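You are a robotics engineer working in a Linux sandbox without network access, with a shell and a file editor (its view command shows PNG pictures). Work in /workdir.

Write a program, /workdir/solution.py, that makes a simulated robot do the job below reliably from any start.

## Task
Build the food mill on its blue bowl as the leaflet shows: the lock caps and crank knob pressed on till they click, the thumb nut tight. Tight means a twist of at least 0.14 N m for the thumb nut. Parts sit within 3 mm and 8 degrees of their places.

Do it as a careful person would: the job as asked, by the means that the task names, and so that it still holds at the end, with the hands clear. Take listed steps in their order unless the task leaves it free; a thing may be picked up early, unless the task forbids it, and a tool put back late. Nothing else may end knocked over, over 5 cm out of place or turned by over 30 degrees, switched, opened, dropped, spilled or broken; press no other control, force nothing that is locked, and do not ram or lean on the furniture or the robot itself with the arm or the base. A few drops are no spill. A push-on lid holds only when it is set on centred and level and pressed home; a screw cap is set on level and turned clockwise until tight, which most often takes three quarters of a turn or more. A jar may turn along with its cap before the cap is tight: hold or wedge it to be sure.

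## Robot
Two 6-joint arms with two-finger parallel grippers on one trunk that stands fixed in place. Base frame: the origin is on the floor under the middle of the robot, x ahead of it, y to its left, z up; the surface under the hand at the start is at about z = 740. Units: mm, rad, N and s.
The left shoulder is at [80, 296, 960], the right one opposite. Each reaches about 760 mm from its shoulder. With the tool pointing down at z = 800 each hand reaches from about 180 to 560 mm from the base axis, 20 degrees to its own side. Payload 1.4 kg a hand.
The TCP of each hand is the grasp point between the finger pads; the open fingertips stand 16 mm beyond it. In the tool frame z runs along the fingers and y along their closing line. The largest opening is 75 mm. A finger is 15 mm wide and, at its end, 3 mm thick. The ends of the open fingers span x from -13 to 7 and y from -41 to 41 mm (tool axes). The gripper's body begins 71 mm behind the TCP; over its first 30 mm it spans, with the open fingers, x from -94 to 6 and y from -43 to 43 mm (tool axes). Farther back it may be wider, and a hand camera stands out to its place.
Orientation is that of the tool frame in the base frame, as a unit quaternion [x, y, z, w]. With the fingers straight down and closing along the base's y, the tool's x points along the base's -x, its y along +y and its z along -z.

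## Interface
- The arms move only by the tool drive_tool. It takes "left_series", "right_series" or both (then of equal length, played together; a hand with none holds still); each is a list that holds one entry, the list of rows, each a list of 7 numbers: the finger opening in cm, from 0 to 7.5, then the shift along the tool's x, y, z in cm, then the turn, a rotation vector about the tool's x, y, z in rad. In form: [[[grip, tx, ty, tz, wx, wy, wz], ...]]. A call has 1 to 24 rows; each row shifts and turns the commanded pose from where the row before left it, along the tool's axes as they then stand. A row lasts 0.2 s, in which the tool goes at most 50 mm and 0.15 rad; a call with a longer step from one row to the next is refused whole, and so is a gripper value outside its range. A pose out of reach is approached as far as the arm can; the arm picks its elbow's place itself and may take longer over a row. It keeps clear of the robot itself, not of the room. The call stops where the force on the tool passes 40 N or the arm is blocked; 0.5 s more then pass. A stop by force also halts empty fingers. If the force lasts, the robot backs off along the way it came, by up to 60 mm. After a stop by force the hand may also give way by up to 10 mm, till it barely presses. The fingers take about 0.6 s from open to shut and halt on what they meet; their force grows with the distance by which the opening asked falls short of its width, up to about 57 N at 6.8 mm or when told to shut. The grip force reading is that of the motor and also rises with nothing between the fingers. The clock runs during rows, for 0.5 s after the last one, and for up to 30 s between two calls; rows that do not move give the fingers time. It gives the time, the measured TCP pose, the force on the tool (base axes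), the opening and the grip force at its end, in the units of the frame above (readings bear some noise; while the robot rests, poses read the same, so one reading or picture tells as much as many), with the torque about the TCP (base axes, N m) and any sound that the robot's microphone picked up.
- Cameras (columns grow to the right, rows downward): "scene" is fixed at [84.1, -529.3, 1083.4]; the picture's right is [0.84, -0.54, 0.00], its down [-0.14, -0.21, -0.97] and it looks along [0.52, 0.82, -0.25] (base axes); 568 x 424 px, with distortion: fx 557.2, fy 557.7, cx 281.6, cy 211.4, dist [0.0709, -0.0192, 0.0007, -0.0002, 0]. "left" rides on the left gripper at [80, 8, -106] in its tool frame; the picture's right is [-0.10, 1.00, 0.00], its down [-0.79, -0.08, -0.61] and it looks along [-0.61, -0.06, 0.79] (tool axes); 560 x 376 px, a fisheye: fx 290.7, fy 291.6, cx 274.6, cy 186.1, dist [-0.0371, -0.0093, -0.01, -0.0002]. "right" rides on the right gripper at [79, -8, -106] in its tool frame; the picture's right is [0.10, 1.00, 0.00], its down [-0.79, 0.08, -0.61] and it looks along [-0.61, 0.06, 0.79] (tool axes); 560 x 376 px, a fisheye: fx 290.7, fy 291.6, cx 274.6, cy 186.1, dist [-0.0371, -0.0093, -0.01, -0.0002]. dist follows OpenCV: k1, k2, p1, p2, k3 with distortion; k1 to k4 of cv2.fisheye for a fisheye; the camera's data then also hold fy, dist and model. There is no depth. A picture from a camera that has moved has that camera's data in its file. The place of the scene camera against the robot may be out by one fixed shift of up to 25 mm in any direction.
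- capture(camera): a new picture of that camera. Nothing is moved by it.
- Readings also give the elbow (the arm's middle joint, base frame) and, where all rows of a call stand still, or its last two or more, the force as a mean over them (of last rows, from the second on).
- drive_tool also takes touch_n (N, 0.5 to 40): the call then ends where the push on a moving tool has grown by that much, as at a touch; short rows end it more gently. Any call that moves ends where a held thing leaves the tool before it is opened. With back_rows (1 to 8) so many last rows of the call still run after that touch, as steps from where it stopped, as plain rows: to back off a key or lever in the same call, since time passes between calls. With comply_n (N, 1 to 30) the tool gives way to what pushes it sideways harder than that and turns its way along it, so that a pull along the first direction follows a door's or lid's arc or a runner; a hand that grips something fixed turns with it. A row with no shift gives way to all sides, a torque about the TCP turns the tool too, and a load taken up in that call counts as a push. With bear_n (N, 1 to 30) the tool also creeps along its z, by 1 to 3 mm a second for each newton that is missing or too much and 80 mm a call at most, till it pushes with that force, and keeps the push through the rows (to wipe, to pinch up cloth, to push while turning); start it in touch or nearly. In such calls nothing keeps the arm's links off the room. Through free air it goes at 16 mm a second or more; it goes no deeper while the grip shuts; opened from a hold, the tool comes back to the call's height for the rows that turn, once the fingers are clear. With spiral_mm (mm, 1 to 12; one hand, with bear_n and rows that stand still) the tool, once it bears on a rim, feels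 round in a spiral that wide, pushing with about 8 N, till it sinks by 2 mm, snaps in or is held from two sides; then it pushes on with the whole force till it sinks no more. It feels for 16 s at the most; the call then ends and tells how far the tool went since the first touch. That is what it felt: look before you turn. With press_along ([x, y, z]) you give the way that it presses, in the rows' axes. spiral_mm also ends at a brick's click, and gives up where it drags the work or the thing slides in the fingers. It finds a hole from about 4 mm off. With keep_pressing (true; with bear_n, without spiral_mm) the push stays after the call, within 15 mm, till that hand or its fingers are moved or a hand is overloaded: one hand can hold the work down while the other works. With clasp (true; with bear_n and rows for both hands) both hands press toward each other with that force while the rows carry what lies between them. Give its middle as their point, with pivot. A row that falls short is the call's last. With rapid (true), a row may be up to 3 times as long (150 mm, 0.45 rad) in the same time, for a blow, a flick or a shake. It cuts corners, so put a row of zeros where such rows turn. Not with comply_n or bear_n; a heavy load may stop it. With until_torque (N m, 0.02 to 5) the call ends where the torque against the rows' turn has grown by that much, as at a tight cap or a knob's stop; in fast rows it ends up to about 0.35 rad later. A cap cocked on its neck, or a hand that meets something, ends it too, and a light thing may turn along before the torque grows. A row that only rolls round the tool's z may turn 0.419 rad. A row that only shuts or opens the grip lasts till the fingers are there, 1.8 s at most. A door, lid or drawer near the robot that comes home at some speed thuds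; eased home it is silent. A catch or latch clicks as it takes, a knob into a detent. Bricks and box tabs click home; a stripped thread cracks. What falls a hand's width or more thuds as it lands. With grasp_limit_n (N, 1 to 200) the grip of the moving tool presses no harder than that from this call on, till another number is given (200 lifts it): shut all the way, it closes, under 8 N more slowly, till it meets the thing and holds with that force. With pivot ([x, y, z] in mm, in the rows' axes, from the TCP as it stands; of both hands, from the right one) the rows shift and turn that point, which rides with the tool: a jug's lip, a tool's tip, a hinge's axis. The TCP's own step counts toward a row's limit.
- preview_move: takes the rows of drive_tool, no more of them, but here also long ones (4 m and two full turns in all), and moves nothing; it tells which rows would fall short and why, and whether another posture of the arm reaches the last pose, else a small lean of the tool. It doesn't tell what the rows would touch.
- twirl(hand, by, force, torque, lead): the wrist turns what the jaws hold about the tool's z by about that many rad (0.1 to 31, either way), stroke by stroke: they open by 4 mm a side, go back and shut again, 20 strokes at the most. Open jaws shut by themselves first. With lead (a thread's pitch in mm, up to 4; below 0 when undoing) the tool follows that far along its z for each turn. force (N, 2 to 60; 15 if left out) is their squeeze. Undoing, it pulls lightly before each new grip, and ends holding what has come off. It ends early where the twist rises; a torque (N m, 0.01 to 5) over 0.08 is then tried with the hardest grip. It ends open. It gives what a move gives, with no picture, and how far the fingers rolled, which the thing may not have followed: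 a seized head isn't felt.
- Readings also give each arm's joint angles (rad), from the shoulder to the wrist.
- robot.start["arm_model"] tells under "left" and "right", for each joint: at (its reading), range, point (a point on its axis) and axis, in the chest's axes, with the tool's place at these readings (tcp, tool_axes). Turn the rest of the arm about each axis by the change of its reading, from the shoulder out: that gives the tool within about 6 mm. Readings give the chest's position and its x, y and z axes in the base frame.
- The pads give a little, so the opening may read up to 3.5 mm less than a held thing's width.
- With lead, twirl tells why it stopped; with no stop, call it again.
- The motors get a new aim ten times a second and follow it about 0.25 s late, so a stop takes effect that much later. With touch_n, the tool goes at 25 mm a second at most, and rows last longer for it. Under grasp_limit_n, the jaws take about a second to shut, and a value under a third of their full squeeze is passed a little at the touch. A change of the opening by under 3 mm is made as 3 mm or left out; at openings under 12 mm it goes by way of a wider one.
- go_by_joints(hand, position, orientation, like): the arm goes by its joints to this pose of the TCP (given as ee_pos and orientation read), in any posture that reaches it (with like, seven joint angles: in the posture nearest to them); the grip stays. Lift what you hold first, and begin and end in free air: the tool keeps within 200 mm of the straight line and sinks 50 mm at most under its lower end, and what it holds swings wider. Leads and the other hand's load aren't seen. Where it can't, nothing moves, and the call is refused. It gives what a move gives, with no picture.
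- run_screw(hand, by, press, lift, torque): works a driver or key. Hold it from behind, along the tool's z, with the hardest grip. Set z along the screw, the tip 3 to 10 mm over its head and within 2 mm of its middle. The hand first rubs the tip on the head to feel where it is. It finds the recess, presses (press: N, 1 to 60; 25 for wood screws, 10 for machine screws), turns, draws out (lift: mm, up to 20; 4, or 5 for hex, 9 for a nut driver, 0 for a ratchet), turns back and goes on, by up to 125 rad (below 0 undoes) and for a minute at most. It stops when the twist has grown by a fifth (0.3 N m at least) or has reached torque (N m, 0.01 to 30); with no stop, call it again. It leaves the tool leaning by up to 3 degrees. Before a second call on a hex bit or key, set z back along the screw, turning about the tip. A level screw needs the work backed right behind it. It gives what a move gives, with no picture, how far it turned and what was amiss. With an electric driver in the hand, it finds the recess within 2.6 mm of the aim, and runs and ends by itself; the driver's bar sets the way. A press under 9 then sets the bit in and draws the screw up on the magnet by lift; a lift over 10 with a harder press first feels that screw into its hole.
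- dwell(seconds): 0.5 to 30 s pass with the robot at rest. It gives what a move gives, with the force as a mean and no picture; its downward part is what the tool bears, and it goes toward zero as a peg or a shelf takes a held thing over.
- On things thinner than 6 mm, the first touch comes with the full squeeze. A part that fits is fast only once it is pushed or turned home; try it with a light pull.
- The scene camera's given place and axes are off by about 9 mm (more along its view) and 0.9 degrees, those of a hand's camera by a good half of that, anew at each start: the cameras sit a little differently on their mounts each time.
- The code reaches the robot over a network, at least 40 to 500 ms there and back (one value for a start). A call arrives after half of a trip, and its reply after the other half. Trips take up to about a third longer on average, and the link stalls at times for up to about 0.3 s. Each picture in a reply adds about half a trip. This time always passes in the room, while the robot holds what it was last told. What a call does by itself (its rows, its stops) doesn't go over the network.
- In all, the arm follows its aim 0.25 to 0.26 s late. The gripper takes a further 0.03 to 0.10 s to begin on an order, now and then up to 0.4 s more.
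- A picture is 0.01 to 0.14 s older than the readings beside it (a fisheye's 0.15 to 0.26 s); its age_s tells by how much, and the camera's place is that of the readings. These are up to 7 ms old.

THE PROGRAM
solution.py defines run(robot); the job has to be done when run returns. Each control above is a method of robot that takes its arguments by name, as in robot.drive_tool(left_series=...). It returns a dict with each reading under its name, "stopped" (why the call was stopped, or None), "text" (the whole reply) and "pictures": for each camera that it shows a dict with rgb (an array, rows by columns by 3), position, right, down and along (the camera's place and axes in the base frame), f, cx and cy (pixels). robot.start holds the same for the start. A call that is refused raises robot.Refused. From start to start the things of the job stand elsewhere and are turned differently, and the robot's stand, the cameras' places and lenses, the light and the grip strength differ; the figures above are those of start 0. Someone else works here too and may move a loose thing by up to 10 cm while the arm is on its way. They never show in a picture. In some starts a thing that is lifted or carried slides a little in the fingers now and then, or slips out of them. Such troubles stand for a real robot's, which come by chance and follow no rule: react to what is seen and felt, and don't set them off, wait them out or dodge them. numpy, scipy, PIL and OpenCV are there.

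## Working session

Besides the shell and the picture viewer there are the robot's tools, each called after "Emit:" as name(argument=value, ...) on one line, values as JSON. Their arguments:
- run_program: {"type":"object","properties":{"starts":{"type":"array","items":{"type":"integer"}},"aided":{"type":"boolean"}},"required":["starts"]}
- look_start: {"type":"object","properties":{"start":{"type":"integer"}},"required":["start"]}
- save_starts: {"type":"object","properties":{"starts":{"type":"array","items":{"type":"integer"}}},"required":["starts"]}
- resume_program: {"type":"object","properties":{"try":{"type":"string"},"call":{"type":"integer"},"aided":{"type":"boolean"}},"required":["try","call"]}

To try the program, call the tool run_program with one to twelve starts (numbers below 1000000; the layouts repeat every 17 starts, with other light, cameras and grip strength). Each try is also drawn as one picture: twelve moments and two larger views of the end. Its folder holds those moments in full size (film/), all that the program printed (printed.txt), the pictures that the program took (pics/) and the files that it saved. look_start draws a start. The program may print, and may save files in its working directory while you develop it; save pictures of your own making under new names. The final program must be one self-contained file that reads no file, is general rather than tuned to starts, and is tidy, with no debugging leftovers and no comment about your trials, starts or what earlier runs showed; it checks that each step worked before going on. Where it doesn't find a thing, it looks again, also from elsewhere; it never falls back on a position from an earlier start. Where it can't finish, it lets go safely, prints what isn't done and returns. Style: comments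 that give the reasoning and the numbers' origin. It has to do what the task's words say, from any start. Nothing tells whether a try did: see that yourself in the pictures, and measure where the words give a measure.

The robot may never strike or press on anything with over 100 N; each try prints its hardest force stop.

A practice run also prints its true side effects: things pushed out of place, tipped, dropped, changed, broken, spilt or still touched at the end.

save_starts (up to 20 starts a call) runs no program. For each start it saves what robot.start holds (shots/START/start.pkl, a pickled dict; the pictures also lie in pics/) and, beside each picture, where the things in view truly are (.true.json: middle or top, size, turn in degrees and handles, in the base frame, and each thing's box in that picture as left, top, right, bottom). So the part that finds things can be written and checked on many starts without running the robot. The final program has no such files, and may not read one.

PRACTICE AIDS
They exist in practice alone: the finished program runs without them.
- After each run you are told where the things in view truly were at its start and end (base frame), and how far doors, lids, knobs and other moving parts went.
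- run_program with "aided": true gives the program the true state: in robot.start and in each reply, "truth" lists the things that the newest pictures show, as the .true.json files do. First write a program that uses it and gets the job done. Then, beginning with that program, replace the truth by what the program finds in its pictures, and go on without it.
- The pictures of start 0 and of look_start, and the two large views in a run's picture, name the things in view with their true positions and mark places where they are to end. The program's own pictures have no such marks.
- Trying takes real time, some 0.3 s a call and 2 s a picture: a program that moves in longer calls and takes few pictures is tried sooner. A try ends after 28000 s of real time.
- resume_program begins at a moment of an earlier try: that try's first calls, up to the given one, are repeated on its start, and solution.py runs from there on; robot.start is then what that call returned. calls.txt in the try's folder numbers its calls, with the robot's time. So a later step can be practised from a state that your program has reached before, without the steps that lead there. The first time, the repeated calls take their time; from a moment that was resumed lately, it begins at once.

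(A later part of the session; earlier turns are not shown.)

```bash
cd /workdir && cat src/g_hand.py src/h_cell.py
```

```text
# ----------------------------------------------------------------------------------------------
# Moving. Poses given to a hand are true poses; it works out the readings that belong to them.
# ----------------------------------------------------------------------------------------------

class Setback(Exception):
    """A step didn't go as planned; the text says what was seen or felt."""


class Reading:
    def __init__(self, read, q, opening):
        self.read, self.q, self.opening = read, q, opening


def camera_pose(picture):
    u, _, vt = np.linalg.svd(np.array([picture['right'], picture['down'], picture['along']]).T)
    return frame(u @ vt, picture['position'])


def aimed(heading, pitch):
    """The tool pointing down, then leaned forward by pitch and turned to the heading. The
    fingers close across the heading, and the camera is behind them."""
    return rot_z(heading) @ rot_y(-pitch) @ np.diag([-1.0, 1.0, -1.0])


def raised(T, by):
    return shift(z=by) @ T


class Hand(Tool):
    ROW_MM, ROW_RAD = 36.0, 0.12    # safely under a row's limits of 50 mm and 0.15 rad
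    # At rest in free air, friction keeps each joint within about this much of its aim.
    LAG = np.array([0.3, 0.7, 0.8, 1.0, 0.9, 1.0]) * DEG

    # N m per rad of each joint, measured by pushing on the table.
    STIFFNESS = np.array([220, 450, 300, 25, 20, 15])
    MOUNT = spreads((3.2, 3.2, 6.0), 0.4)       # the camera is off by "a good half" of 9 mm and 0.9 degrees
    SAG = 0.3                       # mm per N that the readings sink while the tool itself bears
    GIRTH = 44.0                    # the links stand out this far from their axes

    def __init__(self, cell, side):
        start = cell.robot.start
        super().__init__(cell.belief, Chain(start['arm_model'][side], np.array(start['chest position'])))
        self.cell, self.side = cell, side
        self.load, self.held_width = None, 0.0
        self.halted, self.bound_for = None, []
        self.take_in(start)
        self.aim, self.grip = self.state.q, self.state.opening
        self.given_mount = inv(self.state.read) @ camera_pose(start['pictures'][side])
        self.camera = Thing(cell.belief, 'camera', None, self.MOUNT, self, self.given_mount)

    def take_in(self, reply):
        key = self.side + '_'
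        if key + 'ee_pos' in reply:
            self.set_reading(frame(quaternion_matrix(reply[key + 'orientation']), reply[key + 'ee_pos']),
                             np.array(reply[key + 'joint angles'])[JOINTS], reply[key + 'opening'])
            self.force = np.array(reply.get(key + 'mean force', reply[key + 'wrist_force']))
            self.torque = np.array(reply[key + 'torque'])

    def set_reading(self, read, near, opening):
        q = self.chain.solve(read, near)
        self.state = Reading(read, near if q is None else q, opening)
        self.carry_slack(self.state.q)

    def heading_to(self, point):
        return math.atan2(point[1] - self.chain.foot[1], point[0] - self.chain.foot[0])

    def reach(self, T, near=None, margin=1.0):
        """Joint readings for the pose, if they keep the joints off their limits and the arm off
        the wall. Plans ask for the whole margin, so that corrections have some left."""
        q = self.joints_for(T, near)
        if self.chain.room(q) < 3 * DEG * margin:
            return None
        return q if self.chain.forward(q)[1][2:, 1].max() < self.cell.wall - self.GIRTH - 8 * margin else None

    def divide(self, q0, q1):
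        """Postures from q0 (left out) to q1 that lie at most a row apart."""
        n = 1
        while True:
            path = [q0 + (q1 - q0) * (i / n) for i in range(n + 1)]
            poses = [self.chain.pose(q) for q in path]
            steps = np.array([twist_of(inv(a) @ b) for a, b in zip(poses, poses[1:])])
            longest = max(norm(steps[:, :3]).max() / self.ROW_MM, norm(steps[:, 3:]).max() / self.ROW_RAD)
            if longest <= 1:
                return path[1:]
            n = max(n + 1, math.ceil(n * longest))

    def series(self, path):
        grip = float(np.clip(self.grip, 0, 75)) / 10
        poses = [self.chain.pose(q) for q in [self.aim, *path]]
        return {self.side + '_series': [[[grip] + (twist_of(inv(a) @ b) * (0.1, 0.1, 0.1, 1, 1, 1)).round(6).tolist()
                                         for a, b in zip(poses, poses[1:])]]}

    def allowed(self, path):
        """Whether the robot finds the path clear of its own stand and other arm."""
        some = path[::-math.ceil(len(path) / 24)][::-1]
        return 'every row' in self.cell.call('preview_move', **self.series(some))['text']

    def drive(self, path, wait=0, **options):
        """Moves the aim through the postures, then stands for 'wait' rows, in which the
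        joints creep closer to it. A stop leaves the aim where the arm is."""
        path = list(path)
        path = [q for a, b in zip([self.aim] + path, path) for q in self.divide(a, b)]
        path += [path[-1] if path else self.aim] * wait
        for chunk in np.array_split(np.array(path), math.ceil(len(path) / 24)):
            reply = self.cell.call('drive_tool', **self.series(chunk), **options)
            self.aim = chunk[-1]
            self.halted = reply['stopped'] or ('out of reach' in reply['text'] and 'out of reach')
            if self.halted:
                self.aim = self.state.q
                break

    def follow(self, path, wait=2):
        """A move through free air, which nothing should stop."""
        self.drive(path, wait)
        if self.halted:
            raise Setback(f'the {self.side} arm was stopped: {self.halted}')
        if wait > 1:
            self.aim = self.state.q + np.clip(self.aim - self.state.q, -self.LAG, self.LAG)

    def straight(self, T, step=FREE):
        """Postures along the straight line to T, the last one at T."""
        q = self.state.q
        T0 = self.pose_for(q)
        turn, way = turn_of(T0[:3, :3].T @ T[:3, :3]), T[:3, 3] - T0[:3, 3]
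        n = max(1, math.ceil(max(norm(way) / step, norm(turn) / (0.8 * self.ROW_RAD))))
        path = []
        for i in range(1, n + 1):
            q = self.reach(frame(T0[:3, :3] @ rot(turn * i / n), T0[:3, 3] + way * i / n), q, 0.1)
            if q is None:
                raise Setback(f'a pose is out of the {self.side} arm\'s reach')
            path.append(q)
        return path

    def arc(self, pose_at, a0, a1, step=6 * DEG):
        """Postures for the poses that a function gives from one angle (left out) to another."""
        q, path = self.state.q, []
        for a in np.linspace(a0, a1, 1 + max(1, math.ceil(abs(a1 - a0) / step)))[1:]:
            q = self.reach(pose_at(a), q, 0.1)
            if q is None:
                raise Setback(f'a turn is out of the {self.side} arm\'s reach')
            path.append(q)
        return path

    def keeping_lag(self, path):
        """The aims for a short path: joints that go on keep their lead, so nothing jumps."""
        return [q + self.aim - self.state.q for q in path]

    def line(self, T, step=20.0, wait=2):
        self.follow(self.keeping_lag(self.straight(T, step)), wait)

    def miss(self, T, point=(0, 0, 0)):
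        """How far a point of the tool's frame is from where the pose T would have it."""
        return apply(T, point) - apply(self.pose, point)

    def settle(self, T, point=(0, 0, 0), within=0.7, tries=5):
        """Corrects for friction until the point is there. A joint that breaks loose overshoots,
        so only part of the error is asked for each time."""
        for _ in range(tries):
            miss = self.miss(T, point)
            askew = norm(turn_of(T[:3, :3] @ self.pose[:3, :3].T))
            if norm(miss[:2]) < within and abs(miss[2]) < 1.5 * within and askew < 1.0 * DEG:
                return True
            # The wrist's joints stick the most, so they are left alone while they are near enough.
            step = self.straight(T if askew > 1.0 * DEG else shift(*miss) @ self.pose)[-1] - self.state.q
            if abs(step[0]) > 0.03 * DEG:
                step[0] += np.sign(step[0]) * max(0, self.PLAY[0] + np.sign(step[0]) * self.errors[24])
            self.follow([self.aim + 0.7 * step])
        return False

    def pushing(self, q, force, point=(0, 0, 10)):
        """The aim with which the soft joints, held at q, exert a force at a point of the tool."""
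        T, points, axes = self.chain.forward(q)
        return q + (np.cross((apply(T, point) - points) / 1000, force) * axes).sum(1) / self.STIFFNESS

    def set_grip(self, opening, **options):
        """Works the fingers, and lets them come to rest."""
        self.grip = opening
        self.drive([], 1, **options)
        self.drive([], 1)

    def emptied(self):
        return self.state.opening < 0.5 * self.held_width

    def photograph(self):
        """A picture is older than its readings, so it counts only if the arm has stood still."""
        for _ in range(3):
            before = self.state.read
            picture = self.cell.call('capture', camera=self.side)['pictures'][self.side]
            # The camera's place is given with more digits than the tool's.
            self.set_reading(camera_pose(picture) @ inv(self.given_mount), self.state.q, self.state.opening)
            if norm(self.state.read[:3, 3] - before[:3, 3]) < 0.4:
                break
        return View(picture, self, {hand: hand.state for hand in self.cell.hands})


# ----------------------------------------------------------------------------------------------
# The work cell: both hands, the parts, and what must be kept clear of.
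# ----------------------------------------------------------------------------------------------

PARTS = ['bowl', 'hopper', 'disc', 'rotor', 'spring', 'collar', 'bridge', 'cap', 'cap', 'crank', 'nut', 'knob']
NEAREST_WALL = 365.0                # until it is seen: the left shoulder itself needs this much room


class Cell:
    def __init__(self, robot):
        self.robot, self.belief = robot, Belief()
        self.left, self.right = self.hands = Hand(self, 'left'), Hand(self, 'right')
        self.parts = [Thing(self.belief, name, SHAPES[name]) for name in PARTS]
        self.clutter = []           # (shape, pose) of other things on the table
        self.front, self.wall = 200.0, NEAREST_WALL       # the table's near and left edges
        self.clicks = 0

    def call(self, control, **arguments):
        try:
            reply = getattr(self.robot, control)(**arguments)
        except self.robot.Refused as refusal:
            raise Setback(f'the robot refused a call: {refusal}') from refusal
        for hand in self.hands:
            hand.take_in(reply)
        self.clicks += any(sound in str(reply.get('heard')) for sound in ('snap', 'click'))
        return reply

    def other(self, hand):
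        return self.right if hand is self.left else self.left

    def part(self, name):
        return next(p for p in self.parts if p.name == name)

    def on_table(self, X, margin):
        wall = self.wall if self.wall > NEAREST_WALL else FREE
        return (X[..., 0] > self.front + margin) & (X[..., 1] < wall - margin)

    # ---- measuring

    def screens(self, view, but=()):
        """All shapes that may hide something, in the camera's frame."""
        into = inv(view.hand.camera.pose_at(view.states))
        found = [(p.shape, into @ p.pose_at(view.states)) for p in self.parts if p.known and p not in but]
        for hand, state in view.states.items():
            T = into @ hand.pose_at(view.states)
            found += gripper_shapes(T, state.opening) + [(BODY, T)] * (hand is not view.hand)
        return found

    def take_fit(self, view, node, fit):
        self.belief.update(view.hand.camera, node, *fit.evidence(), view.states)

    def overlay(self, view, part):
        """The part's edges where the view should show them."""
        pose = inv(view.hand.camera.pose_at(view.states)) @ part.pose_at(view.states)
        return Fit(view, part.shape, pose, self.screens(view, [part]))

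    def fit(self, view, node, shape, screens, doubt=0.0):
        pose, G = self.belief.between(view.hand.camera, node, view.states)
        fit = Fit(view, shape, pose, screens)
        return fit.refine(G @ self.belief.P @ G.T + fit.floor() + doubt ** 2 * np.diag([1, 1, 1, 0, 0, 0]))

    def measure_fingers(self, view):
        fit = self.fit(view, view.hand, FingerOutline(view.states[view.hand].opening), [])
        if fit.match > 0.6:
            self.take_fit(view, view.hand, fit)
        return fit

    def measure(self, view, things, least=0.45, doubt=0.0):
        """Fits the things in turn and takes in the good fits; gives all the fits. With 'doubt',
        one that fits badly is sought that many mm farther off."""
        for hand, state in view.states.items():
            hand.carry_slack(state.q)
        fits = {}
        for thing in things:
            screens = self.screens(view, [thing])
            fit = self.fit(view, thing, thing.shape, screens)
            if doubt and fit.match < 0.6 and fit.seen > 0.3 and thing is not view.hand.load:
                wider = self.fit(view, thing, thing.shape, screens, doubt)
                if wider.match > max(0.6, fit.match + 0.12):
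                    fit = wider
                    self.admit_surprise(view.hand, thing, doubt)
            fit.good = fit.match > least and fit.seen > 0.12 and len(fit.X) > 15
            if fit.good:
                self.take_fit(view, thing, fit)
            fits[thing] = fit
        return fits

    def admit_surprise(self, hand, thing, mm):
        """The thing is farther off than the estimate allows: it has moved, or the arm is misjudged."""
        self.belief.P[hand.slots[18:21], hand.slots[18:21]] += (mm / 2) ** 2
        while isinstance(thing.parent, Thing):
            thing = thing.parent
        if thing.parent is None:
            self.belief.loosen(thing, spreads((mm, mm, 0), 0), shift(*thing.middle))

    def calibrate(self, views):
        """Fits the parts on the table in all the views once more, and starts the estimate over."""
        def prior():
            deviation, P = np.zeros(len(self.belief.P)), np.zeros_like(self.belief.P)
            for hand in self.hands:
                slots = np.concatenate([hand.slots, hand.camera.slots])
                deviation[slots] = np.concatenate([hand.errors, twist_of(inv(hand.given_mount) @ hand.camera.local)])
                P[np.ix_(slots, slots)] = block_diag(hand.prior, np.diag(hand.MOUNT ** 2))
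            for part in self.parts:
                A = adjoint(inv(part.pose) @ shift(*part.middle)) * spreads((30, 30, 0.15), (0.1, 0.1, 8))
                P[np.ix_(part.slots, part.slots)] = A @ A.T
            return deviation, P

        pictures = []
        for view in views:
            fits = {p: self.fit(view, p, p.shape, self.screens(view, [p]), 2.0) for p in self.parts if p.known}
            fits = {p: fit for p, fit in fits.items() if fit.match > 0.65 and fit.seen > 0.5 and fit.scale < 1.8}
            fingers = self.fit(view, view.hand, FingerOutline(view.states[view.hand].opening), [])
            if fingers.match > 0.6:
                fits[view.hand] = fingers
            pictures.append((view.hand, view.states, [(node, *fit.evidence()) for node, fit in fits.items()]))
        for hand in self.hands:
            hand.nudge(-hand.errors * (np.arange(26) >= 18))
        self.belief.start_over(prior, pictures)

    def look(self, hand, things=()):
        """Takes a picture and measures the things. The large parts nearby that stand still go
        first: they tell where the camera is."""
        view = hand.photograph()
        eye = hand.camera.pose
        marks = [p for p in self.parts if p.known and p not in things and p.shape.radius > 30
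                 and (p.parent is None or isinstance(p.parent, Thing) and p.name in ('hopper', 'bridge'))
                 and norm(p.middle - eye[:3, 3]) < 400 and angle_between(p.middle - eye[:3, 3], eye[:3, 2]) < 55 * DEG]
        view.fits = self.measure(view, marks, 0.55, 4.0)
        view.fits.update(self.measure(view, things, 0.45, 4.0))
        return view

    # ---- keeping clear

    def obstacles(self, but, hand=None):
        """Shapes in the way, with the inverse of their poses; for a hand, the other one too,
        where it is and where it is bound for."""
        found = [(p.shape, p.pose) for p in self.parts if p.known and p is not but]
        return [(shape, inv(pose)) for shape, pose in found + self.clutter] + (self.other_hand(hand) if hand else [])

    def other_hand(self, hand):
        other = self.other(hand)
        return [(shape, inv(pose)) for T in [other.pose] + other.bound_for
                for shape, pose in gripper_shapes(T, other.state.opening) + [(BODY, T)]]

    def clearance(self, T, wrist, opening, obstacles, load=None, enough=25.0, table=True):
        """Least distance from the room of a gripper at T, with its wrist's balls and the points
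        'load' in its frame."""
        cloud = gripper_cloud(opening) if load is None else np.vstack([gripper_cloud(opening), load])
        least = enough
        for points, radius in [(cloud, 0.0)] + HAND_BALLS + wrist:
            X = apply(T, points)
            least = min(least, self.wall - X[:, 1].max() - radius)
            if table or radius:
                least = min(least, X[:, 2].min() - TABLE - radius)
            centre = X.mean(0)
            size = norm(X - centre).max() + radius
            for shape, into in obstacles:
                if norm(apply(into, centre) - shape.middle) < size + shape.radius + least:
                    least = min(least, shape.clearance(apply(into, X), least + radius) - radius)
        return least

    def load_points(self, hand):
        return None if hand.load is None else apply(hand.load.local, hand.load.shape.cloud)

    def travel(self, hand, T, grip=None, wait=2):
        """Goes to T: directly by the joints if that is clear, else over the lowest clear height."""
        goal = hand.reach(T)
        if goal is None:
            raise Setback(f'a pose is out of the {hand.side} arm\'s reach')
        obstacles, load, start = self.obstacles(hand.load, hand), self.load_points(hand), hand.pose
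        opening = max(hand.state.opening, grip or 0)
        ends = [self.clearance(P, hand.chain.wrist(q), opening, obstacles, load) for P, q in ((start, hand.state.q), (T, goal))]
        best = None
        for height in (0, 790, 820, 850, 880, 910, 940, 970):
            stations = self.stations(hand, hand.state.q, goal, height)
            path = [q for a, b in zip(stations, stations[1:]) for q in hand.divide(a, b)]
            spare = 25.0
            for q in path[:-1]:
                P = hand.pose_for(q)
                # Under way the joints trail by up to 15 mm; near the ends, the ends' room must do.
                wanted = min([18.0] + [end - 2 + 0.15 * norm(P[:3, 3] - E[:3, 3]) for end, E in zip(ends, (start, T))])
                spare = min(spare, self.clearance(P, hand.chain.wrist(q), opening, obstacles, load) - wanted)
                if best is not None and spare < best[0]:
                    break
            if (best is None or spare > best[0]) and hand.allowed(path):
                best = spare, stations
                if spare >= 0:
                    break
        if best is None or best[0] < -12:
            raise Setback(f'no clear way for the {hand.side} arm')
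        if grip is not None:
            hand.grip = grip
        hand.follow(best[1][1:], wait)

    def stations(self, hand, q0, q1, height):
        """Postures for a way that keeps over that height: up, across and down. A long move by
        the joints sags in between, so it is propped up on the way."""
        ends = [self.above(hand, q, height) for q in (q0, q1)]
        n = 1 + int(norm(ends[1] - ends[0]) / 0.6)
        between = [self.above(hand, ends[0] + (ends[1] - ends[0]) * i / n, height) for i in range(1, n)]
        found = [q0]
        for q in [ends[0], *between, ends[1], q1]:
            found += [q] * (q is not found[-1])
        return found

    def above(self, hand, q, height):
        """The posture lifted to that height; drawn in and leaned forward as far as reach asks."""
        T = hand.pose_for(q)
        if T[2, 3] < height - 5:
            inward = unit((hand.chain.foot - T[:3, 3]) * (1, 1, 0))
            for back, lean in ((0, 0), (25, 0), (0, 10), (50, 10), (0, 25), (80, 25), (120, 40)):
                lifted = hand.reach(frame(rot(cross(UP, inward) * lean * DEG) @ T[:3, :3],
                                          T[:3, 3] + inward * back + UP * (height - T[2, 3])), q)
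                if lifted is not None:
                    return lifted
        return q

    def park(self, hand):
        """Out of the other arm's way, high in front of its own shoulder."""
        T = frame(aimed(0, 10 * DEG), (330, 290 if hand is self.left else -310, 930))
        if norm(hand.miss(T)) > 30:
            self.travel(hand, T, wait=0)

    def hand_for(self, point, divide=-20):
        """The hand on the point's side of a y, with the other one out of its way."""
        hand = self.left if point[1] > divide else self.right
        self.park(self.other(hand))
        return hand

    def go_see(self, hand, point, distance, pitch, grip=None, heading=None):
        """Brings the point into the free part of the picture, 22 degrees off the tool's z, with
        the tool leaned as near to 'pitch' as reach and room allow."""
        heading = hand.heading_to(point) if heading is None else heading
        obstacles, load = self.obstacles(hand.load, hand), self.load_points(hand)
        options = itertools.product((0, 8, -8, 16, 24, 32, 40, 50), (0, 15, -15, 30, -30), (0, 40, 80))
        for lean, aside, farther in sorted(options, key=lambda o: abs(o[0]) + 0.8 * abs(o[1]) + 0.4 * o[2]):
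            R = aimed(heading + aside * DEG, pitch + lean * DEG)
            sight = R @ rot_y(-22 * DEG) @ UP
            T = frame(R, point - (distance + farther) * sight - R @ hand.camera.local[:3, 3])
            q = hand.reach(T)
            if (q is not None and self.clearance(T, hand.chain.wrist(q), grip or hand.grip, obstacles, load) > 20
                    and hand.allowed([q])):
                return self.travel(hand, T, grip)
        raise Setback(f'the {hand.side} arm finds no place to look from')
```

```bash
cd /workdir && cat src/i_find.py
```

```text
# ----------------------------------------------------------------------------------------------
# Finding things. Colour, mapped onto the table, suggests where a part may be; its edges decide.
# ----------------------------------------------------------------------------------------------

# Each part's colour against the table's, so that neither light nor camera matters: bounds on the
# logarithms of brightness, of red over green, and of yellow over blue.
GREY = ((-0.8, 2), (-0.2, 0.02), (-0.35, -0.055))
GOLD = ((-1.5, 2), (-0.05, 0.34), (0.3, 1.5))
ANY = (-9, 9)
TINTS = {'bowl': (ANY, (-0.8, -0.2), (-1.2, -0.35)), 'bridge': (ANY, (0.42, 1.4), (0, 0.8)),
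         'hopper': GREY, 'disc': GREY, 'crank': GREY, 'rotor': GREY, 'nut': GOLD, 'collar': GOLD,
         'knob': ((-2, -0.15), (0.07, 0.38), (0.04, 0.4)), 'cap': ((-3, -0.8), (-0.3, 0.08), (-0.35, 0.1)),
         'spring': ((-1.3, -0.25), (-0.3, 0.04), (-0.35, -0.035)),
         'table': ((-0.65, 0.4), (-0.055, 0.055), (-0.06, 0.1)), 'shade': ((-3, -0.15), ANY, ANY)}
SOFTNESS = np.array([0.06, 0.012, 0.015], np.float32)
# The wall's place isn't known at first, so the overview keeps the left arm inside its shoulder.
OVERVIEW = [(340, 280), (560, 280), (560, 110), (340, 110), (340, -170), (580, -150), (560, 30), (340, 30)]
MAP_STEP = 2.5
MAP_X, MAP_Y = np.arange(190, 800, MAP_STEP), np.arange(-380, 640, MAP_STEP)


def map_points(z, every=1):
    x, y = np.meshgrid(MAP_X[::every], MAP_Y[::every], indexing='ij')
    return np.stack([x, y, np.full(x.shape, TABLE + z)], -1).astype(np.float32)


def draw(mask, shape, to_pixels):
    for solid in shape.solids:
        cv2.fillConvexPoly(mask, cv2.convexHull(np.round(to_pixels(solid.hull_points())).astype(np.int32)), 1)
    return mask


def grown(mask, by):
    return cv2.dilate(mask, cv2.getStructuringElement(cv2.MORPH_ELLIPSE, (2 * by + 1, 2 * by + 1)))


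def tint_of(light):
    red, green, blue = np.moveaxis(np.log(light + 0.003) / 2, -1, 0)
    return np.stack([(red + green + blue) / 3, red - green, (red + green) / 2 - blue], -1)


class Clutter:
    """Whatever else stands on the table, as a grid of distances."""

    def __init__(self, occupied, step):
        self.step, self.gaps = step, ndimage.distance_transform_edt(~occupied) * step - step / 2
        self.corner = np.array([MAP_X[0], MAP_Y[0], TABLE + step / 2])
        self.middle, self.radius = self.corner, FREE

    def clearance(self, X, enough):
        return min(enough, ndimage.map_coordinates(self.gaps, ((X - self.corner) / self.step).T, order=1, cval=enough).min())


class Finder:
    def __init__(self, cell):
        self.cell, self.belief = cell, cell.belief
        self.table_tints = {}

    # ---- maps of the table

    def open_pixels(self, view):
        """1 where a pixel shows neither a gripper nor a part that is accounted for."""
        mask = np.zeros(view.rgb.shape[:2], np.uint8)
        for shape, pose in self.cell.screens(view):
            if apply(pose, shape.points)[:, 2].min() > 0:
                draw(mask, shape, lambda X: view.pixel(apply(pose, X)))
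        return 1 - grown(mask, 4).astype(np.float32)

    def maps(self, views, names, grids):
        """For each grid of points: how much they look like each of the names, as a mean over the
        views in which near ones count more; and how well the points were seen (0 to 1)."""
        totals = [0] * len(grids)
        for view in views:
            layers = np.dstack([self.likeness(view, name) for name in names] + [np.ones_like(view.light[..., 0])])
            layers *= self.open_pixels(view)[..., None]
            for i, X in enumerate(grids):
                x = apply(inv(view.hand.camera.pose_at(view.states)), X)
                uv = view.pixel(x)
                totals[i] += view.sample(layers, uv) * (view.inside(uv) * np.minimum(300 / norm(x), 1) ** 4)[..., None]
        return [(t[..., :-1] / np.maximum(t[..., -1:], 1e-6), np.minimum(t[..., -1] / 0.15, 1)) for t in totals]

    def table_tint(self, views):
        """The usual colour in a stretch that is table wherever the robot stands."""
        X = map_points(0, 4)
        X = X[(np.abs(X[..., 0] - 480) < 140) & (np.abs(X[..., 1] - 100) < 280)]
        samples = []
        for view in views:
            uv = view.pixel(apply(inv(view.hand.camera.pose_at(view.states)), X))
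            u, v = uv[view.inside(uv)].astype(int).T
            samples.append(tint_of(view.light[v, u])[self.open_pixels(view)[v, u] > 0])
        return np.median(np.vstack(samples), 0)

    def tints(self, view):
        """The picture's colours against those of the bare table around each pixel."""
        if view.tints is None:
            tints = tint_of(view.light) - self.table_tints[view.hand]
            bare = self.open_pixels(view) * np.exp(-0.5 * ((tints / (0.7, 0.03, 0.035)) ** 2).sum(2))
            layers = np.dstack([tints * bare[..., None], bare]).astype(np.float32)
            local = cv2.GaussianBlur(layers, (0, 0), 14) + 0.03 * layers.mean((0, 1)) + (0, 0, 0, 1e-6)
            view.tints = (tints - local[..., :3] / local[..., 3:]).astype(np.float32)
        return view.tints

    def likeness(self, view, name):
        low, high = np.array(TINTS[name], np.float32).T
        within = np.minimum(self.tints(view) - low, high - self.tints(view)) / SOFTNESS
        return (0.5 + 0.5 * np.tanh(within.min(2) / 2))

    def measure_table(self, views):
        """Finds the table's near edge, where its colour ends, and its left edge: a dark gap
        right in front of the wall."""
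        (likeness, seen), = self.maps(views, ('table', 'shade'), [map_points(0)])
        middle = np.abs(MAP_Y - 100) < 200
        bare = (likeness[..., 0] * seen)[:, middle].sum(1) / (seen[:, middle].sum(1) + 1)
        self.cell.front = MAP_X[(bare < 0.5) & (MAP_X < 400)].max(initial=MAP_X[0]) + MAP_STEP
        rows = (MAP_X > self.cell.front + 10) & (MAP_X < 620)
        shade = (likeness[..., 1] * seen)[rows].sum(0) / (seen[rows].sum(0) + 10)
        line = np.convolve(shade, [1 / 4] * 4 + [-1 / 4] * 4, 'same') * (MAP_Y > NEAREST_WALL) * (MAP_Y < 625)
        if line.max() > 0.25:
            self.cell.wall = MAP_Y[line.argmax()]

    def map_clutter(self, views):
        """Marks as taken the space that no view sees through to the table, up to 60 mm high."""
        grids = [map_points(z, 2) for z in np.arange(2.5, 60, 5)]
        maps = self.maps(views, ['table'], grids)
        taken = np.stack([(likeness[..., 0] < 0.12) & (seen > 0.9) for likeness, seen in maps], -1)
        taken = np.logical_and.accumulate(taken, -1) & self.cell.on_table(grids[0], 10)[..., None]
        taken = ndimage.binary_opening(taken, np.ones((3, 3, 1)))
        for part in self.cell.parts:
            if part.known:      # its shadow is no obstacle
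                taken[norm(grids[0] - part.middle * (1, 1, 0) - TABLE * UP) < min(part.shape.spread + 14, 75)] = False
        self.cell.clutter = [(Clutter(np.pad(taken, ((0, 0), (0, 0), (0, 6))), 2 * MAP_STEP), np.eye(4))]

    # ---- parts

    def suggestions(self, name, rest, views, around, reach):
        """Poses at which the part's footprint has its colour, with bare table around it."""
        shape = SHAPES[name]
        points = apply(rest, shape.points)
        widest = points[norm(points[:, :2]) > 0.9 * norm(points[:, :2]).max(), 2].max()
        X = map_points(widest)
        (likeness, seen), = self.maps(views, (name, 'table'), [X])
        layers = np.dstack([likeness * seen[..., None], seen]).astype(np.float32)
        half = int(norm(points[:, :2]).max() / MAP_STEP) + 6
        oblong = lies(rest) or name in ('bridge', 'crank')
        yaws = np.arange(0, math.pi, min(20 * DEG, 8 / shape.radius)) if oblong else [0.0]
        scores, ranks = [], []
        for yaw in yaws:
            T = frame(rot_z(yaw)) @ rest
            inside = draw(np.zeros((2 * half + 1,) * 2, np.uint8), shape, lambda P: apply(T, P)[:, 1::-1] / MAP_STEP + half)
            ring = grown(inside, 5) - grown(inside, 2)
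            a, b = (cv2.filter2D(layers, -1, (k / k.sum()).astype(np.float32)) for k in (inside, ring))
            scores.append(a[..., 0] / np.maximum(a[..., 2], 0.6) * (b[..., 1] + 0.05) / (b[..., 2] + 0.1))
            # The edge of something larger, such as the leaflet, has the colour around it too.
            ranks.append(scores[-1] * (scores[-1] > 0.2) * (1 - b[..., 0] / (b[..., 2] + 0.1)) ** 2)
        rank = np.max(ranks, 0) * (norm(X[..., :2] - around) < reach) * self.cell.on_table(X, -8)
        found, least = [], max(0.08, 0.4 * rank.max())
        while len(found) < 5 and rank.max() > least:
            i = np.unravel_index(rank.argmax(), rank.shape)
            k = np.argmax([r[i] for r in ranks])
            found.append((scores[k][i], frame(rot_z(yaws[k]), (*X[i][:2], TABLE)) @ rest))
            rank[norm(X - X[i]) < shape.spread + 12] = 0
        return found

    def lay(self, part, pose, mm, degrees):
        """Takes the part to rest on the table about there."""
        self.belief.put(part, None, pose, np.full(6, 1e-3))
        self.belief.loosen(part, spreads((mm, mm, 0.15), (0.1, 0.1, degrees)), shift(*apply(pose, part.shape.middle)))

    def plain_views(self, part, views):
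        """The views that show most of the part, best first."""
        fits = [(self.cell.overlay(view, part), view) for view in views]
        return [view for fit, view in sorted(fits, key=lambda f: -f[0].seen ** 2 / f[0].scale)
                if fit.seen > 0.55 and fit.scale < 1.7]

    def likely_turns(self, part, views, period, step):
        """The turns about its z with which the part's edges lie best on the views', best first."""
        turns = np.arange(0, period, step)
        scores = np.zeros(len(turns))
        for view in views:
            pose, screens = self.belief.between(view.hand.camera, part, view.states)[0], self.cell.screens(view, [part])
            for i, turn in enumerate(turns):
                fit = Fit(view, part.shape, pose @ frame(rot_z(turn)), screens)
                if len(fit.X) > 10:
                    uv, normals, _ = fit.project()
                    scores[i] += view.edge_score(uv, normals)
        peaks = np.flatnonzero((scores >= np.roll(scores, 1)) & (scores >= np.roll(scores, -1)))
        return turns[peaks[np.argsort(-scores[peaks])]]

    def find_turn(self, part, views):
        """Finds how far a part on the shaft has turned along with it; gives whether the views
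        show that. A turn that hides much of the part would fit by its hub alone."""
        before, best = self.belief.snapshot(), (0.62, None)
        plain = 0.4 if any(p.parent is part for p in self.cell.parts) else 0.7
        for turn in self.likely_turns(part, views, 2 * math.pi, 4 * DEG)[:5]:
            self.belief.spin(part.parent, turn)
            self.belief.loosen(part.parent, spreads(0, (0, 0, 8)))
            fits = [self.cell.measure(view, [part])[part] for view in views]
            matches = [fit.match for fit in fits if fit.seen > plain]
            if matches and np.mean(matches) > best[0]:
                best = np.mean(matches), self.belief.snapshot()
            self.belief.restore(before)
        self.belief.restore(best[1] or before)
        return best[1] is not None

    def judge(self, part, pose, views):
        """Takes the part to be at the pose, and gives how well its edges then agree with the views."""
        before = self.belief.snapshot()
        self.lay(part, pose, 3 + 0.06 * part.shape.radius, 8)
        views = self.plain_views(part, views)[:3]
        if part.name in ('hopper', 'rotor') and views:
            # Their colour shows only the middle; the ears and blades then tell the turn.
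            for view in views:
                self.cell.measure(view, [part])
            pose = part.pose @ frame(rot_z(self.likely_turns(part, views, math.pi, 6 * DEG)[0]))
            self.belief.restore(before)
            self.lay(part, pose, 3, 8)
        matches = [self.cell.measure(view, [part])[part].match for view in views]
        return (sum(matches) + 0.25) / (len(matches) + 0.5)

    def find(self, part, views, around=(0, 0), reach=FREE, rests=None):
        """Looks for the part in the views; gives whether it was found."""
        part.known = False
        # Edges and colour must agree; more so for a cap, which has the spring's outline.
        before, best = self.belief.snapshot(), (1.25 if part.name == 'cap' else 1.0, None)
        for rest in rests or [lying(part.name) if part.name == 'knob' else standing(part.name)]:
            for colour, pose in self.suggestions(part.name, rest, views, around, reach):
                middle = apply(pose, part.shape.middle)
                for turn in (0, math.pi) if part.name == 'crank' else (0,):
                    match = self.judge(part, turning(middle, turn) @ pose, views)
                    if match > 0.66 and match + colour > best[0]:
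                        best = match + colour, self.belief.snapshot()
                    self.belief.restore(before)
        if best[1]:
            self.belief.restore(best[1])
        return part.known

    def find_all(self, views):
        """Looks for each missing part, the plainest first: they calibrate the views for the rest."""
        for _ in range(2):
            for name in ('bowl', 'bridge', 'disc', 'hopper', 'rotor', 'nut', 'collar', 'knob', 'crank', 'cap', 'spring'):
                if name == 'hopper':
                    self.measure_table(views)
                for part in self.cell.parts:
                    if part.name == name and not part.known:
                        self.find(part, views)

    # ---- going to look

    def sweep(self, points, distance=310):
        """Pictures of the table about the points, each taken by the nearer arm."""
        cell, views = self.cell, []
        for x, y in points:
            hand = cell.hand_for((x, y), 70)
            try:
                # Two openings in turn show where the camera sits on the gripper.
                cell.go_see(hand, np.array([x, y, TABLE]), distance, (10 if x > 450 else -5) * DEG, 40 if hand.grip > 60 else 75)
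            except Setback:
                continue
            views.append(hand.photograph())
            cell.measure_fingers(views[-1])
        return views

    def outskirts(self):
        y = max(self.cell.wall - 100, 300)
        return [(350, y), (500, y), (640, 330), (660, 100), (680, -120), (420, -260)]

    def survey(self):
        """Finds the table's edges, the parts, and what else stands about."""
        views = self.sweep(OVERVIEW)
        for hand in self.cell.hands:
            self.table_tints[hand] = self.table_tint([view for view in views if view.hand is hand])
        self.find_all(views)
        for points in (self.outskirts()[:2], self.outskirts()[2:]):
            if not all(part.known for part in self.cell.parts):
                views += self.sweep(points)
                self.find_all(views)
        self.cell.calibrate(views)
        self.map_clutter(views)
        # Nothing is carried about while a part may stand unseen in the way.
        for part in self.cell.parts:
            if not part.known:
                self.search(part)

    def search(self, part, rests=None):
        """Looks for a part that isn't where it was: nearby first, then all over the table."""
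        x, y = part.middle[:2]
        nearby = [(x, y), (x + 60, y + 50), (x - 50, y - 50)] if part.known else []
        views = self.sweep(nearby, 270)
        if views and self.find(part, views, (x, y), 170, rests):
            return
        for points in (OVERVIEW, self.outskirts()):
            views += self.sweep(points)
            if self.find(part, views, rests=rests):
                return
        raise Setback(f'the {part.name} is nowhere to be seen')

    def confirm(self, hand, part):
        """Looks at a loose part and its neighbours from close by; gives whether it is still there."""
        cell = self.cell
        cell.go_see(hand, part.middle, 230, 15 * DEG, 75)
        near = [p for p in cell.parts if p.known and p.parent is None and p is not part and norm(p.middle - part.middle) < 170]
        self.belief.loosen(part, spreads((1.5, 1.5, 0), (0, 0, 2)), shift(*part.middle))
        view = cell.look(hand, sorted(near, key=lambda p: -p.shape.radius) + [part])
        for thing in near:
            fit = view.fits[thing]
            if fit.seen > 0.7 and fit.match < 0.35 and not any(p.parent is thing for p in cell.parts):
                before = self.belief.snapshot()
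                if not self.find(thing, [view], thing.middle[:2], 130):
                    self.belief.restore(before)
        return view.fits[part].match > 0.55

    def orient(self, hand, part):
        """Tells which end of a lying part has the bore: from the front it shows as a dark spot."""
        axis, heading = math.atan2(part.pose[1, 2], part.pose[0, 2]), hand.heading_to(part.middle)
        for aside in (0.7, 1.0, 0.4):
            self.cell.go_see(hand, part.middle, 210, 25 * DEG, 75, heading + aside * wrap(axis - heading, math.pi))
            view = self.cell.look(hand, [part])
            T = view.fits[part].pose
            eye, height = inv(T)[:3, 3], part.shape.height
            end = height * (eye[2] > height / 2)
            if view.fits[part].good and abs(unit(eye - end * UP)[2]) > 0.42:
                core, face = (view.sample(view.light, view.pixel(apply(T, np.vstack(
                    [sample_circle(0, 0, end, r, 1)[0] for r in radii])))[None]).mean() for radii in ((1, 2.2), (6.3, 7.3)))
                # A bore gives under 0.15 of the face's light, a closed end over 0.55.
                if (core < 0.35 * face) != (end == 0):
                    self.lay(part, turning(part.middle, math.pi) @ part.pose, 1.5, 3)
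                    self.cell.measure(view, [part])
                return
        raise Setback(f'the ends of the {part.name} can\'t be told apart')
```

```bash
cd /workdir && cat src/j_carry.py
```

```text
# ----------------------------------------------------------------------------------------------
# Taking a part up and putting it down.
# ----------------------------------------------------------------------------------------------

ROUND = [i * 15 * DEG for i in range(24)]
# The turns about its axis that leave a part the same for the fingers.
TURNS = {'hopper': [0, math.pi], 'bridge': [0, math.pi], 'crank': [0]}
# Width between the fingers, height of the fingertips over the foot, and top of the gripped wall.
PINCH = {'disc': (11, 11, 28), 'rotor': (11, 52, 77), 'spring': (15, 7, 20), 'collar': (22, 2, 10),
         'bridge': (22, 2, 10), 'cap': (16.5, 5, 16.5), 'crank': (22.5, 2, 10), 'nut': (26.5, 11, 21.5),
         'knob': (22, 14, 31.5)}
PADS = shift(z=10)                  # the middle of a pinch, in the tool's frame
HARDEST = 200                       # as a limit of the grip's force, this lifts it
AWKWARD = 22                        # beyond this strain, a part is first moved to a better place


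class Hold:
    """A way to hold a part: the tool's pose in the part's frame."""

    def __init__(self, tool, width, cost, slant=np.zeros(3)):
        self.tool, self.width, self.cost = tool, width, cost
        self.slant = slant          # sideways part of the way in, for each mm of its height

    def turned(self, turn):
        R = rot_z(turn)
        return Hold(frame(R) @ self.tool, self.width, self.cost, R @ self.slant)

    def at(self, pose, back=0.0):
        """The tool's pose for a part's pose, drawn back along the way in."""
        return raised(pose @ shift(*self.slant * back) @ self.tool, back)


def pinch(pitch, tips, top):
    """The tool's pose for gripping an upright wall on the z axis. The fingers' lowest corner is
    at the height 'tips', and the middle of the pads meets the middle of the wall they cover."""
    R = aimed(0, pitch)
    z = tips - min((R @ (x, 0, 16))[2] for x in (FINGER_FRONT, FINGER_SECTIONS[0][1]))
    covered = min(top - tips, 24)
    pad = R @ (-0.15 * covered, 0, 16 - covered / 2)
    return frame(R, (-pad[0], 0, z))


def holds_for(name, pose):
    if lies(pose):
        # Taken with the tool leaned back, it stands upright once the tool leans forward.
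        width, along = 2 * SHAPES[name].spread, 0.1 * SHAPES[name].height
        return [Hold(inv(lying(name)) @ frame(rot_z(heading), (along, 0, 0)) @ pinch(p * DEG, 2, width), width, cost)
                for p, cost in ((-30, 0), (-22, 1), (-14, 2), (0, 3), (12, 2), (22, 1), (35, 2)) for heading in (0, math.pi)]
    # Leaned by 22 degrees, a finger is symmetric about the vertical and needs the least room.
    pitches = [(p * DEG, abs(p - 22) / 8) for p in (22, 30, 12, 38, 46, 0)]
    if name == 'hopper':
        # By the wall, which leans out by 21 degrees and is 57 mm from the axis 14 mm under the rim.
        found = []
        for bearing, side, (pitch, cost) in itertools.product(range(45, 136, 15), (1, -1), pitches[:4]):
            wall = frame(rot_z((bearing - 90 * side) * DEG)) @ frame(rot_x(-side * 21 * DEG), (0, side * 55.7, 55))
            found.append(Hold(wall @ pinch(pitch, -12, 14), 3.5, cost + abs(bearing - 90) / 45,
                              wall[:3, 2] / wall[2, 2] - UP))
        return found
    width, tips, top = PINCH[name]
    bearings = (0, 20, -20, 180, 160, 200) if name == 'crank' else (0,)
    found = [Hold(frame(rot_z(b * DEG)) @ pinch(pitch, tips, top), width, cost + abs(wrap(b, 180)) / 20)
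             for pitch, cost in pitches for b in bearings]
    if name == 'crank':
        # Where there is no room at its hub, it is first moved by its pin.
        found += [Hold(frame(rot_z(b), (PIN_X, 0, 0)) @ pinch(pitch, 11, 26), 8, AWKWARD + cost)
                  for pitch, cost in pitches[:5] for b in ROUND[::2]]
    return found


class Porter:
    """Plans holds and carries them out."""

    def __init__(self, cell, finder):
        self.cell, self.belief, self.finder = cell, cell.belief, finder
        self.shunned = []           # tool poses at which a grasp has failed

    # ---- planning

    def strain(self, hand, hold, pose, obstacles, spare, back):
        """How awkward it is to hold a part at that pose with the fingers 'spare' mm open, and to
        come or go by 'back' mm; endless if it can't be done."""
        T = hold.at(pose)
        q = hand.reach(T)
        if q is None:
            return FREE
        room = min(hand.chain.room(q), hand.chain.room(hand.reach(hold.at(pose, back), q)))
        if room < 0:
            return FREE
        wrist = hand.chain.wrist(q)
        gap = min(self.cell.clearance(hold.at(pose, b), wrist, hold.width + spare, obstacles, enough=12, table=False)
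                  for b in (0, 12, 30))
        if gap < 1.5:
            return FREE
        failures = sum(norm(twist_of(inv(S) @ T) / spreads(12, 12)) < 1 for S in self.shunned)
        return 0.5 * (12 - gap) + 0.4 * max(0, 12 - room / DEG) + abs(q[5]) + abs(q[4] - math.pi / 2) + 6 * failures

    def options(self, hand, hold, name, poses, obstacles, spare, back):
        """Over the poses and the part's turns, easiest first: (strain, turned hold, pose)."""
        found = []
        for pose, turn in itertools.product(poses, [0] if lies(poses[0]) else TURNS.get(name, ROUND)):
            option = hold.turned(turn)
            T = option.at(pose)
            aside = abs(wrap(yaw_of(T @ frame(rot_z(math.pi / 2))) - math.pi / 2 - hand.heading_to(T[:3, 3])))
            found.append((aside, option, pose))
        weighed = []
        for aside, option, pose in sorted(found, key=lambda f: f[0]):
            if aside < min([110 * DEG] + [w[0] + 0.5 for w in weighed]):
                weighed.append((self.strain(hand, option, pose, obstacles, spare, back), option, pose))
        return sorted((w for w in weighed if w[0] < FREE), key=lambda w: w[0])

    def plan(self, hand, part, goals, rise, start=None):
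        """The easiest way from the part's pose, or from a supposed one, to one of the goals:
        (cost, hold at the start, the part's pose at the goal for that same hold)."""
        pose = part.pose if start is None else start
        others = self.cell.obstacles(part)
        best = FREE, None, None
        for hold in sorted(holds_for(part.name, pose), key=lambda h: h.cost):
            takings = hold.cost < best[0] and self.options(
                hand, hold, part.name, [pose], others + [(part.shape, inv(pose))], 20, 45)
            givings = takings and self.options(hand, hold, part.name, goals, others, 8, rise)
            for there, taken, _ in takings if givings else []:
                here, given, goal = givings[0]
                cost = hold.cost + there + here
                # Only the robot knows where its own body and other arm are in the way.
                if cost < best[0] and (start is not None or hand.allowed([hand.reach(taken.at(pose, b)) for b in (45, 0)])):
                    best = cost, taken, given.at(goal) @ inv(taken.tool)
        return best

    def free_poses(self, part, rest):
        """For each place that both arms reach, the best first: the poses in which the part can
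        rest there with room for the fingers."""
        others = self.cell.obstacles(part)

        def room(X):
            return min(shape.clearance(apply(into, X), 90) for shape, into in others)

        spots = []
        for x, y in itertools.product(range(300, 601, 20), range(-140, 241, 20)):
            gap = room(np.array([(x, y, TABLE + z) for z in (3, 15, 30, 60)], float))
            if gap > 20 and x > self.cell.front + 25:
                spots.append((math.hypot(x - 390, y - 70) / 30 + max(0, 45 + min(part.shape.spread, 45) - gap) / 4, x, y))
        for _, x, y in sorted(spots):
            poses = [frame(rot_z(a), (x, y, TABLE)) @ rest for a in (ROUND[::2] if part.name in TURNS or lies(rest) else [0])]
            clouds = [apply(pose, part.shape.cloud) for pose in poses]
            poses = [pose for pose, X in zip(poses, clouds) if self.cell.on_table(X, 15).all() and room(X) > 12]
            if poses:
                yield poses

    # ---- holding

    def close_on(self, hand, part, hold, force):
        cell = self.cell
        self.shunned.append(hold.at(part.pose))
        span = min(hold.width + 24, 75)
        cell.travel(hand, hold.at(part.pose, 45), max(span, 45))
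        for back in (14, 1):
            if not cell.look(hand, [part]).fits[part].good:
                raise Setback(f'the {part.name} is not where it was seen')
            hand.grip = span
            hand.line(hold.at(part.pose, back), step=6 + back)
        hand.settle(hold.at(part.pose), (0, 0, 12), within=1.0)
        hand.set_grip(0, grasp_limit_n=force)
        # The pads give, so the opening reads up to 3.5 mm short of the width.
        if not max(hold.width - 4.5, 1.5) < hand.state.opening < hold.width + 2.5:
            raise Setback(f'the fingers closed to {hand.state.opening} mm on the {part.name}')
        self.shunned.pop()

    def grasp(self, hand, part, hold):
        self.close_on(hand, part, hold, HARDEST)
        if part.parent is None:
            part.last_rest = part.pose
        self.belief.attach(part, hand)
        hand.load, hand.held_width = part, hand.state.opening
        # The pads centre the part and square it up; along them it stays where it was.
        self.belief.loosen(part, spreads((0.4, 2, 0.4), (3, 1, 3)), hand.pose @ PADS)
        self.belief.assume(hand, part, inv(hold.tool), spreads((FREE, 0.3, FREE), (1, FREE, 1)), hold.tool @ PADS)

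    def pick(self, hand, part, hold, lift=35):
        self.grasp(hand, part, hold)
        hand.line(raised(hand.pose, lift))
        self.check_load(hand)

    def check_load(self, hand, things=()):
        """Measures how the part lies in the fingers by now, and the things too."""
        part = hand.load
        if hand.emptied():
            raise Setback(f'the {part.name} has slipped out of the fingers')
        self.belief.loosen(part, spreads((0.7, 0.05, 0.7), (0.2, 2, 0.2)), hand.pose @ PADS)
        before = self.belief.snapshot()
        view = self.cell.look(hand, [*things, part])
        # A part that is mostly hidden, deep in the hopper, tells nothing either way.
        if view.fits[part].match < 0.6 and view.fits[part].seen > 0.25:
            first = self.belief.snapshot()
            self.belief.restore(before)
            self.belief.loosen(part, spreads((4, 0.2, 4), (0.5, 10, 0.5)), hand.pose @ PADS)
            if self.cell.measure(view, [*things, part])[part].match < view.fits[part].match + 0.05:
                self.belief.restore(first)
                if not view.fits[part].good:
                    raise Setback(f'the {part.name} can\'t be made out in the fingers')
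        return view

    def tool_for(self, hand, pose):
        """The tool's pose that gives the held part this pose."""
        return pose @ inv(hand.load.local)

    def hover(self, hand, pose, within):
        """Brings the held part's foot there."""
        T = self.tool_for(hand, pose)
        hand.line(T, 12)
        hand.settle(T, hand.load.local[:3, 3], within)

    def lower(self, hand, pose):
        """Lowers the held part toward the pose until it bears on something, and gives how high
        over the pose that is. In free air friction changes the force read by up to 3 N."""
        def height():
            return hand.load.pose[2, 3] - pose[2, 3]

        free, planned, level = hand.force[2], hand.straight(self.tool_for(hand, raised(pose, height())))[-1], height()
        while level > -9 and hand.force[2] < free + 4:
            level -= 3
            q = hand.straight(self.tool_for(hand, raised(pose, level)))[-1]
            hand.drive([hand.aim + q - planned + 0.6 * (planned - hand.state.q)], 2)
            planned = q
            if hand.halted or hand.emptied():
                raise Setback(f'lowering the {hand.load.name} was stopped: {hand.halted}')
        return height() + hand.SAG * (hand.force[2] - free)

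    def feel(self, hand, pose):
        """Feels for the hole in a spiral, and gives the height over the pose afterwards. The
        spiral is wide, because the loose shaft leans along by up to 3 mm before anything slides."""
        hand.drive([], 2, bear_n=5, spiral_mm=6, press_along=(-hand.pose[2, :3]).tolist())
        hand.aim = hand.state.q
        return hand.load.pose[2, 3] - pose[2, 3] + 5 * hand.SAG

    def let_go(self, hand, parent, spare=10, back=40):
        part = hand.load
        hand.aim = hand.state.q
        self.belief.attach(part, parent)
        hand.load = None
        hand.set_grip(hand.state.opening + spare)
        hand.line(raised(hand.pose, back))

    def set_down(self, hand, pose):
        part = hand.load
        self.cell.travel(hand, self.tool_for(hand, raised(pose, 30)))
        self.check_load(hand)
        self.hover(hand, raised(pose, 5), 1.5)
        self.lower(hand, pose)
        self.let_go(hand, None, 14)
        self.belief.loosen(part, spreads(2, 3))
        self.belief.assume(None, part, pose, spreads((FREE, FREE, 0.15), (0.1, 0.1, FREE)), frame(pose[:3, :3].T))
        self.cell.look(hand, [part])

    # ---- fetching

    def locate(self, part):
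        """Makes sure where a part is just now."""
        if not (part.known and self.finder.confirm(self.cell.hand_for(part.middle), part)):
            self.finder.search(part)
        if lies(part.pose):
            self.finder.orient(self.cell.hand_for(part.middle), part)

    def approach(self, part, goals, rise):
        """Gets the part to where the left hand can take it to one of the goals; gives the hold
        and that goal."""
        cell = self.cell
        self.locate(part)
        cell.park(cell.right)
        cost, hold, goal = self.plan(cell.left, part, goals, rise)
        if cost > AWKWARD and part.parent is None and self.bring_near(part, goals, rise):
            cell.park(cell.right)
            cost, hold, goal = self.plan(cell.left, part, goals, rise)
        if hold is None:
            raise Setback(f'there is no way to hold the {part.name}')
        return hold, goal

    def bring_near(self, part, goals, rise):
        """Moves the part to where the left hand can take it well; gives whether there was a way."""
        cell = self.cell
        cell.park(cell.left)
        rest = lying(part.name) if lies(part.pose) else standing(part.name)
        for poses in itertools.islice(self.free_poses(part, rest), 10):
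            poses = [p for p in poses if self.plan(cell.left, part, goals, rise, p)[0] < AWKWARD]
            if poses:
                _, hold, pose, hand = min(((*self.plan(h, part, poses, 35), h) for h in cell.hands), key=lambda p: p[0])
                if hold is not None:
                    self.pick(hand, part, hold)
                    self.set_down(hand, pose)
                    return True
        return False
```

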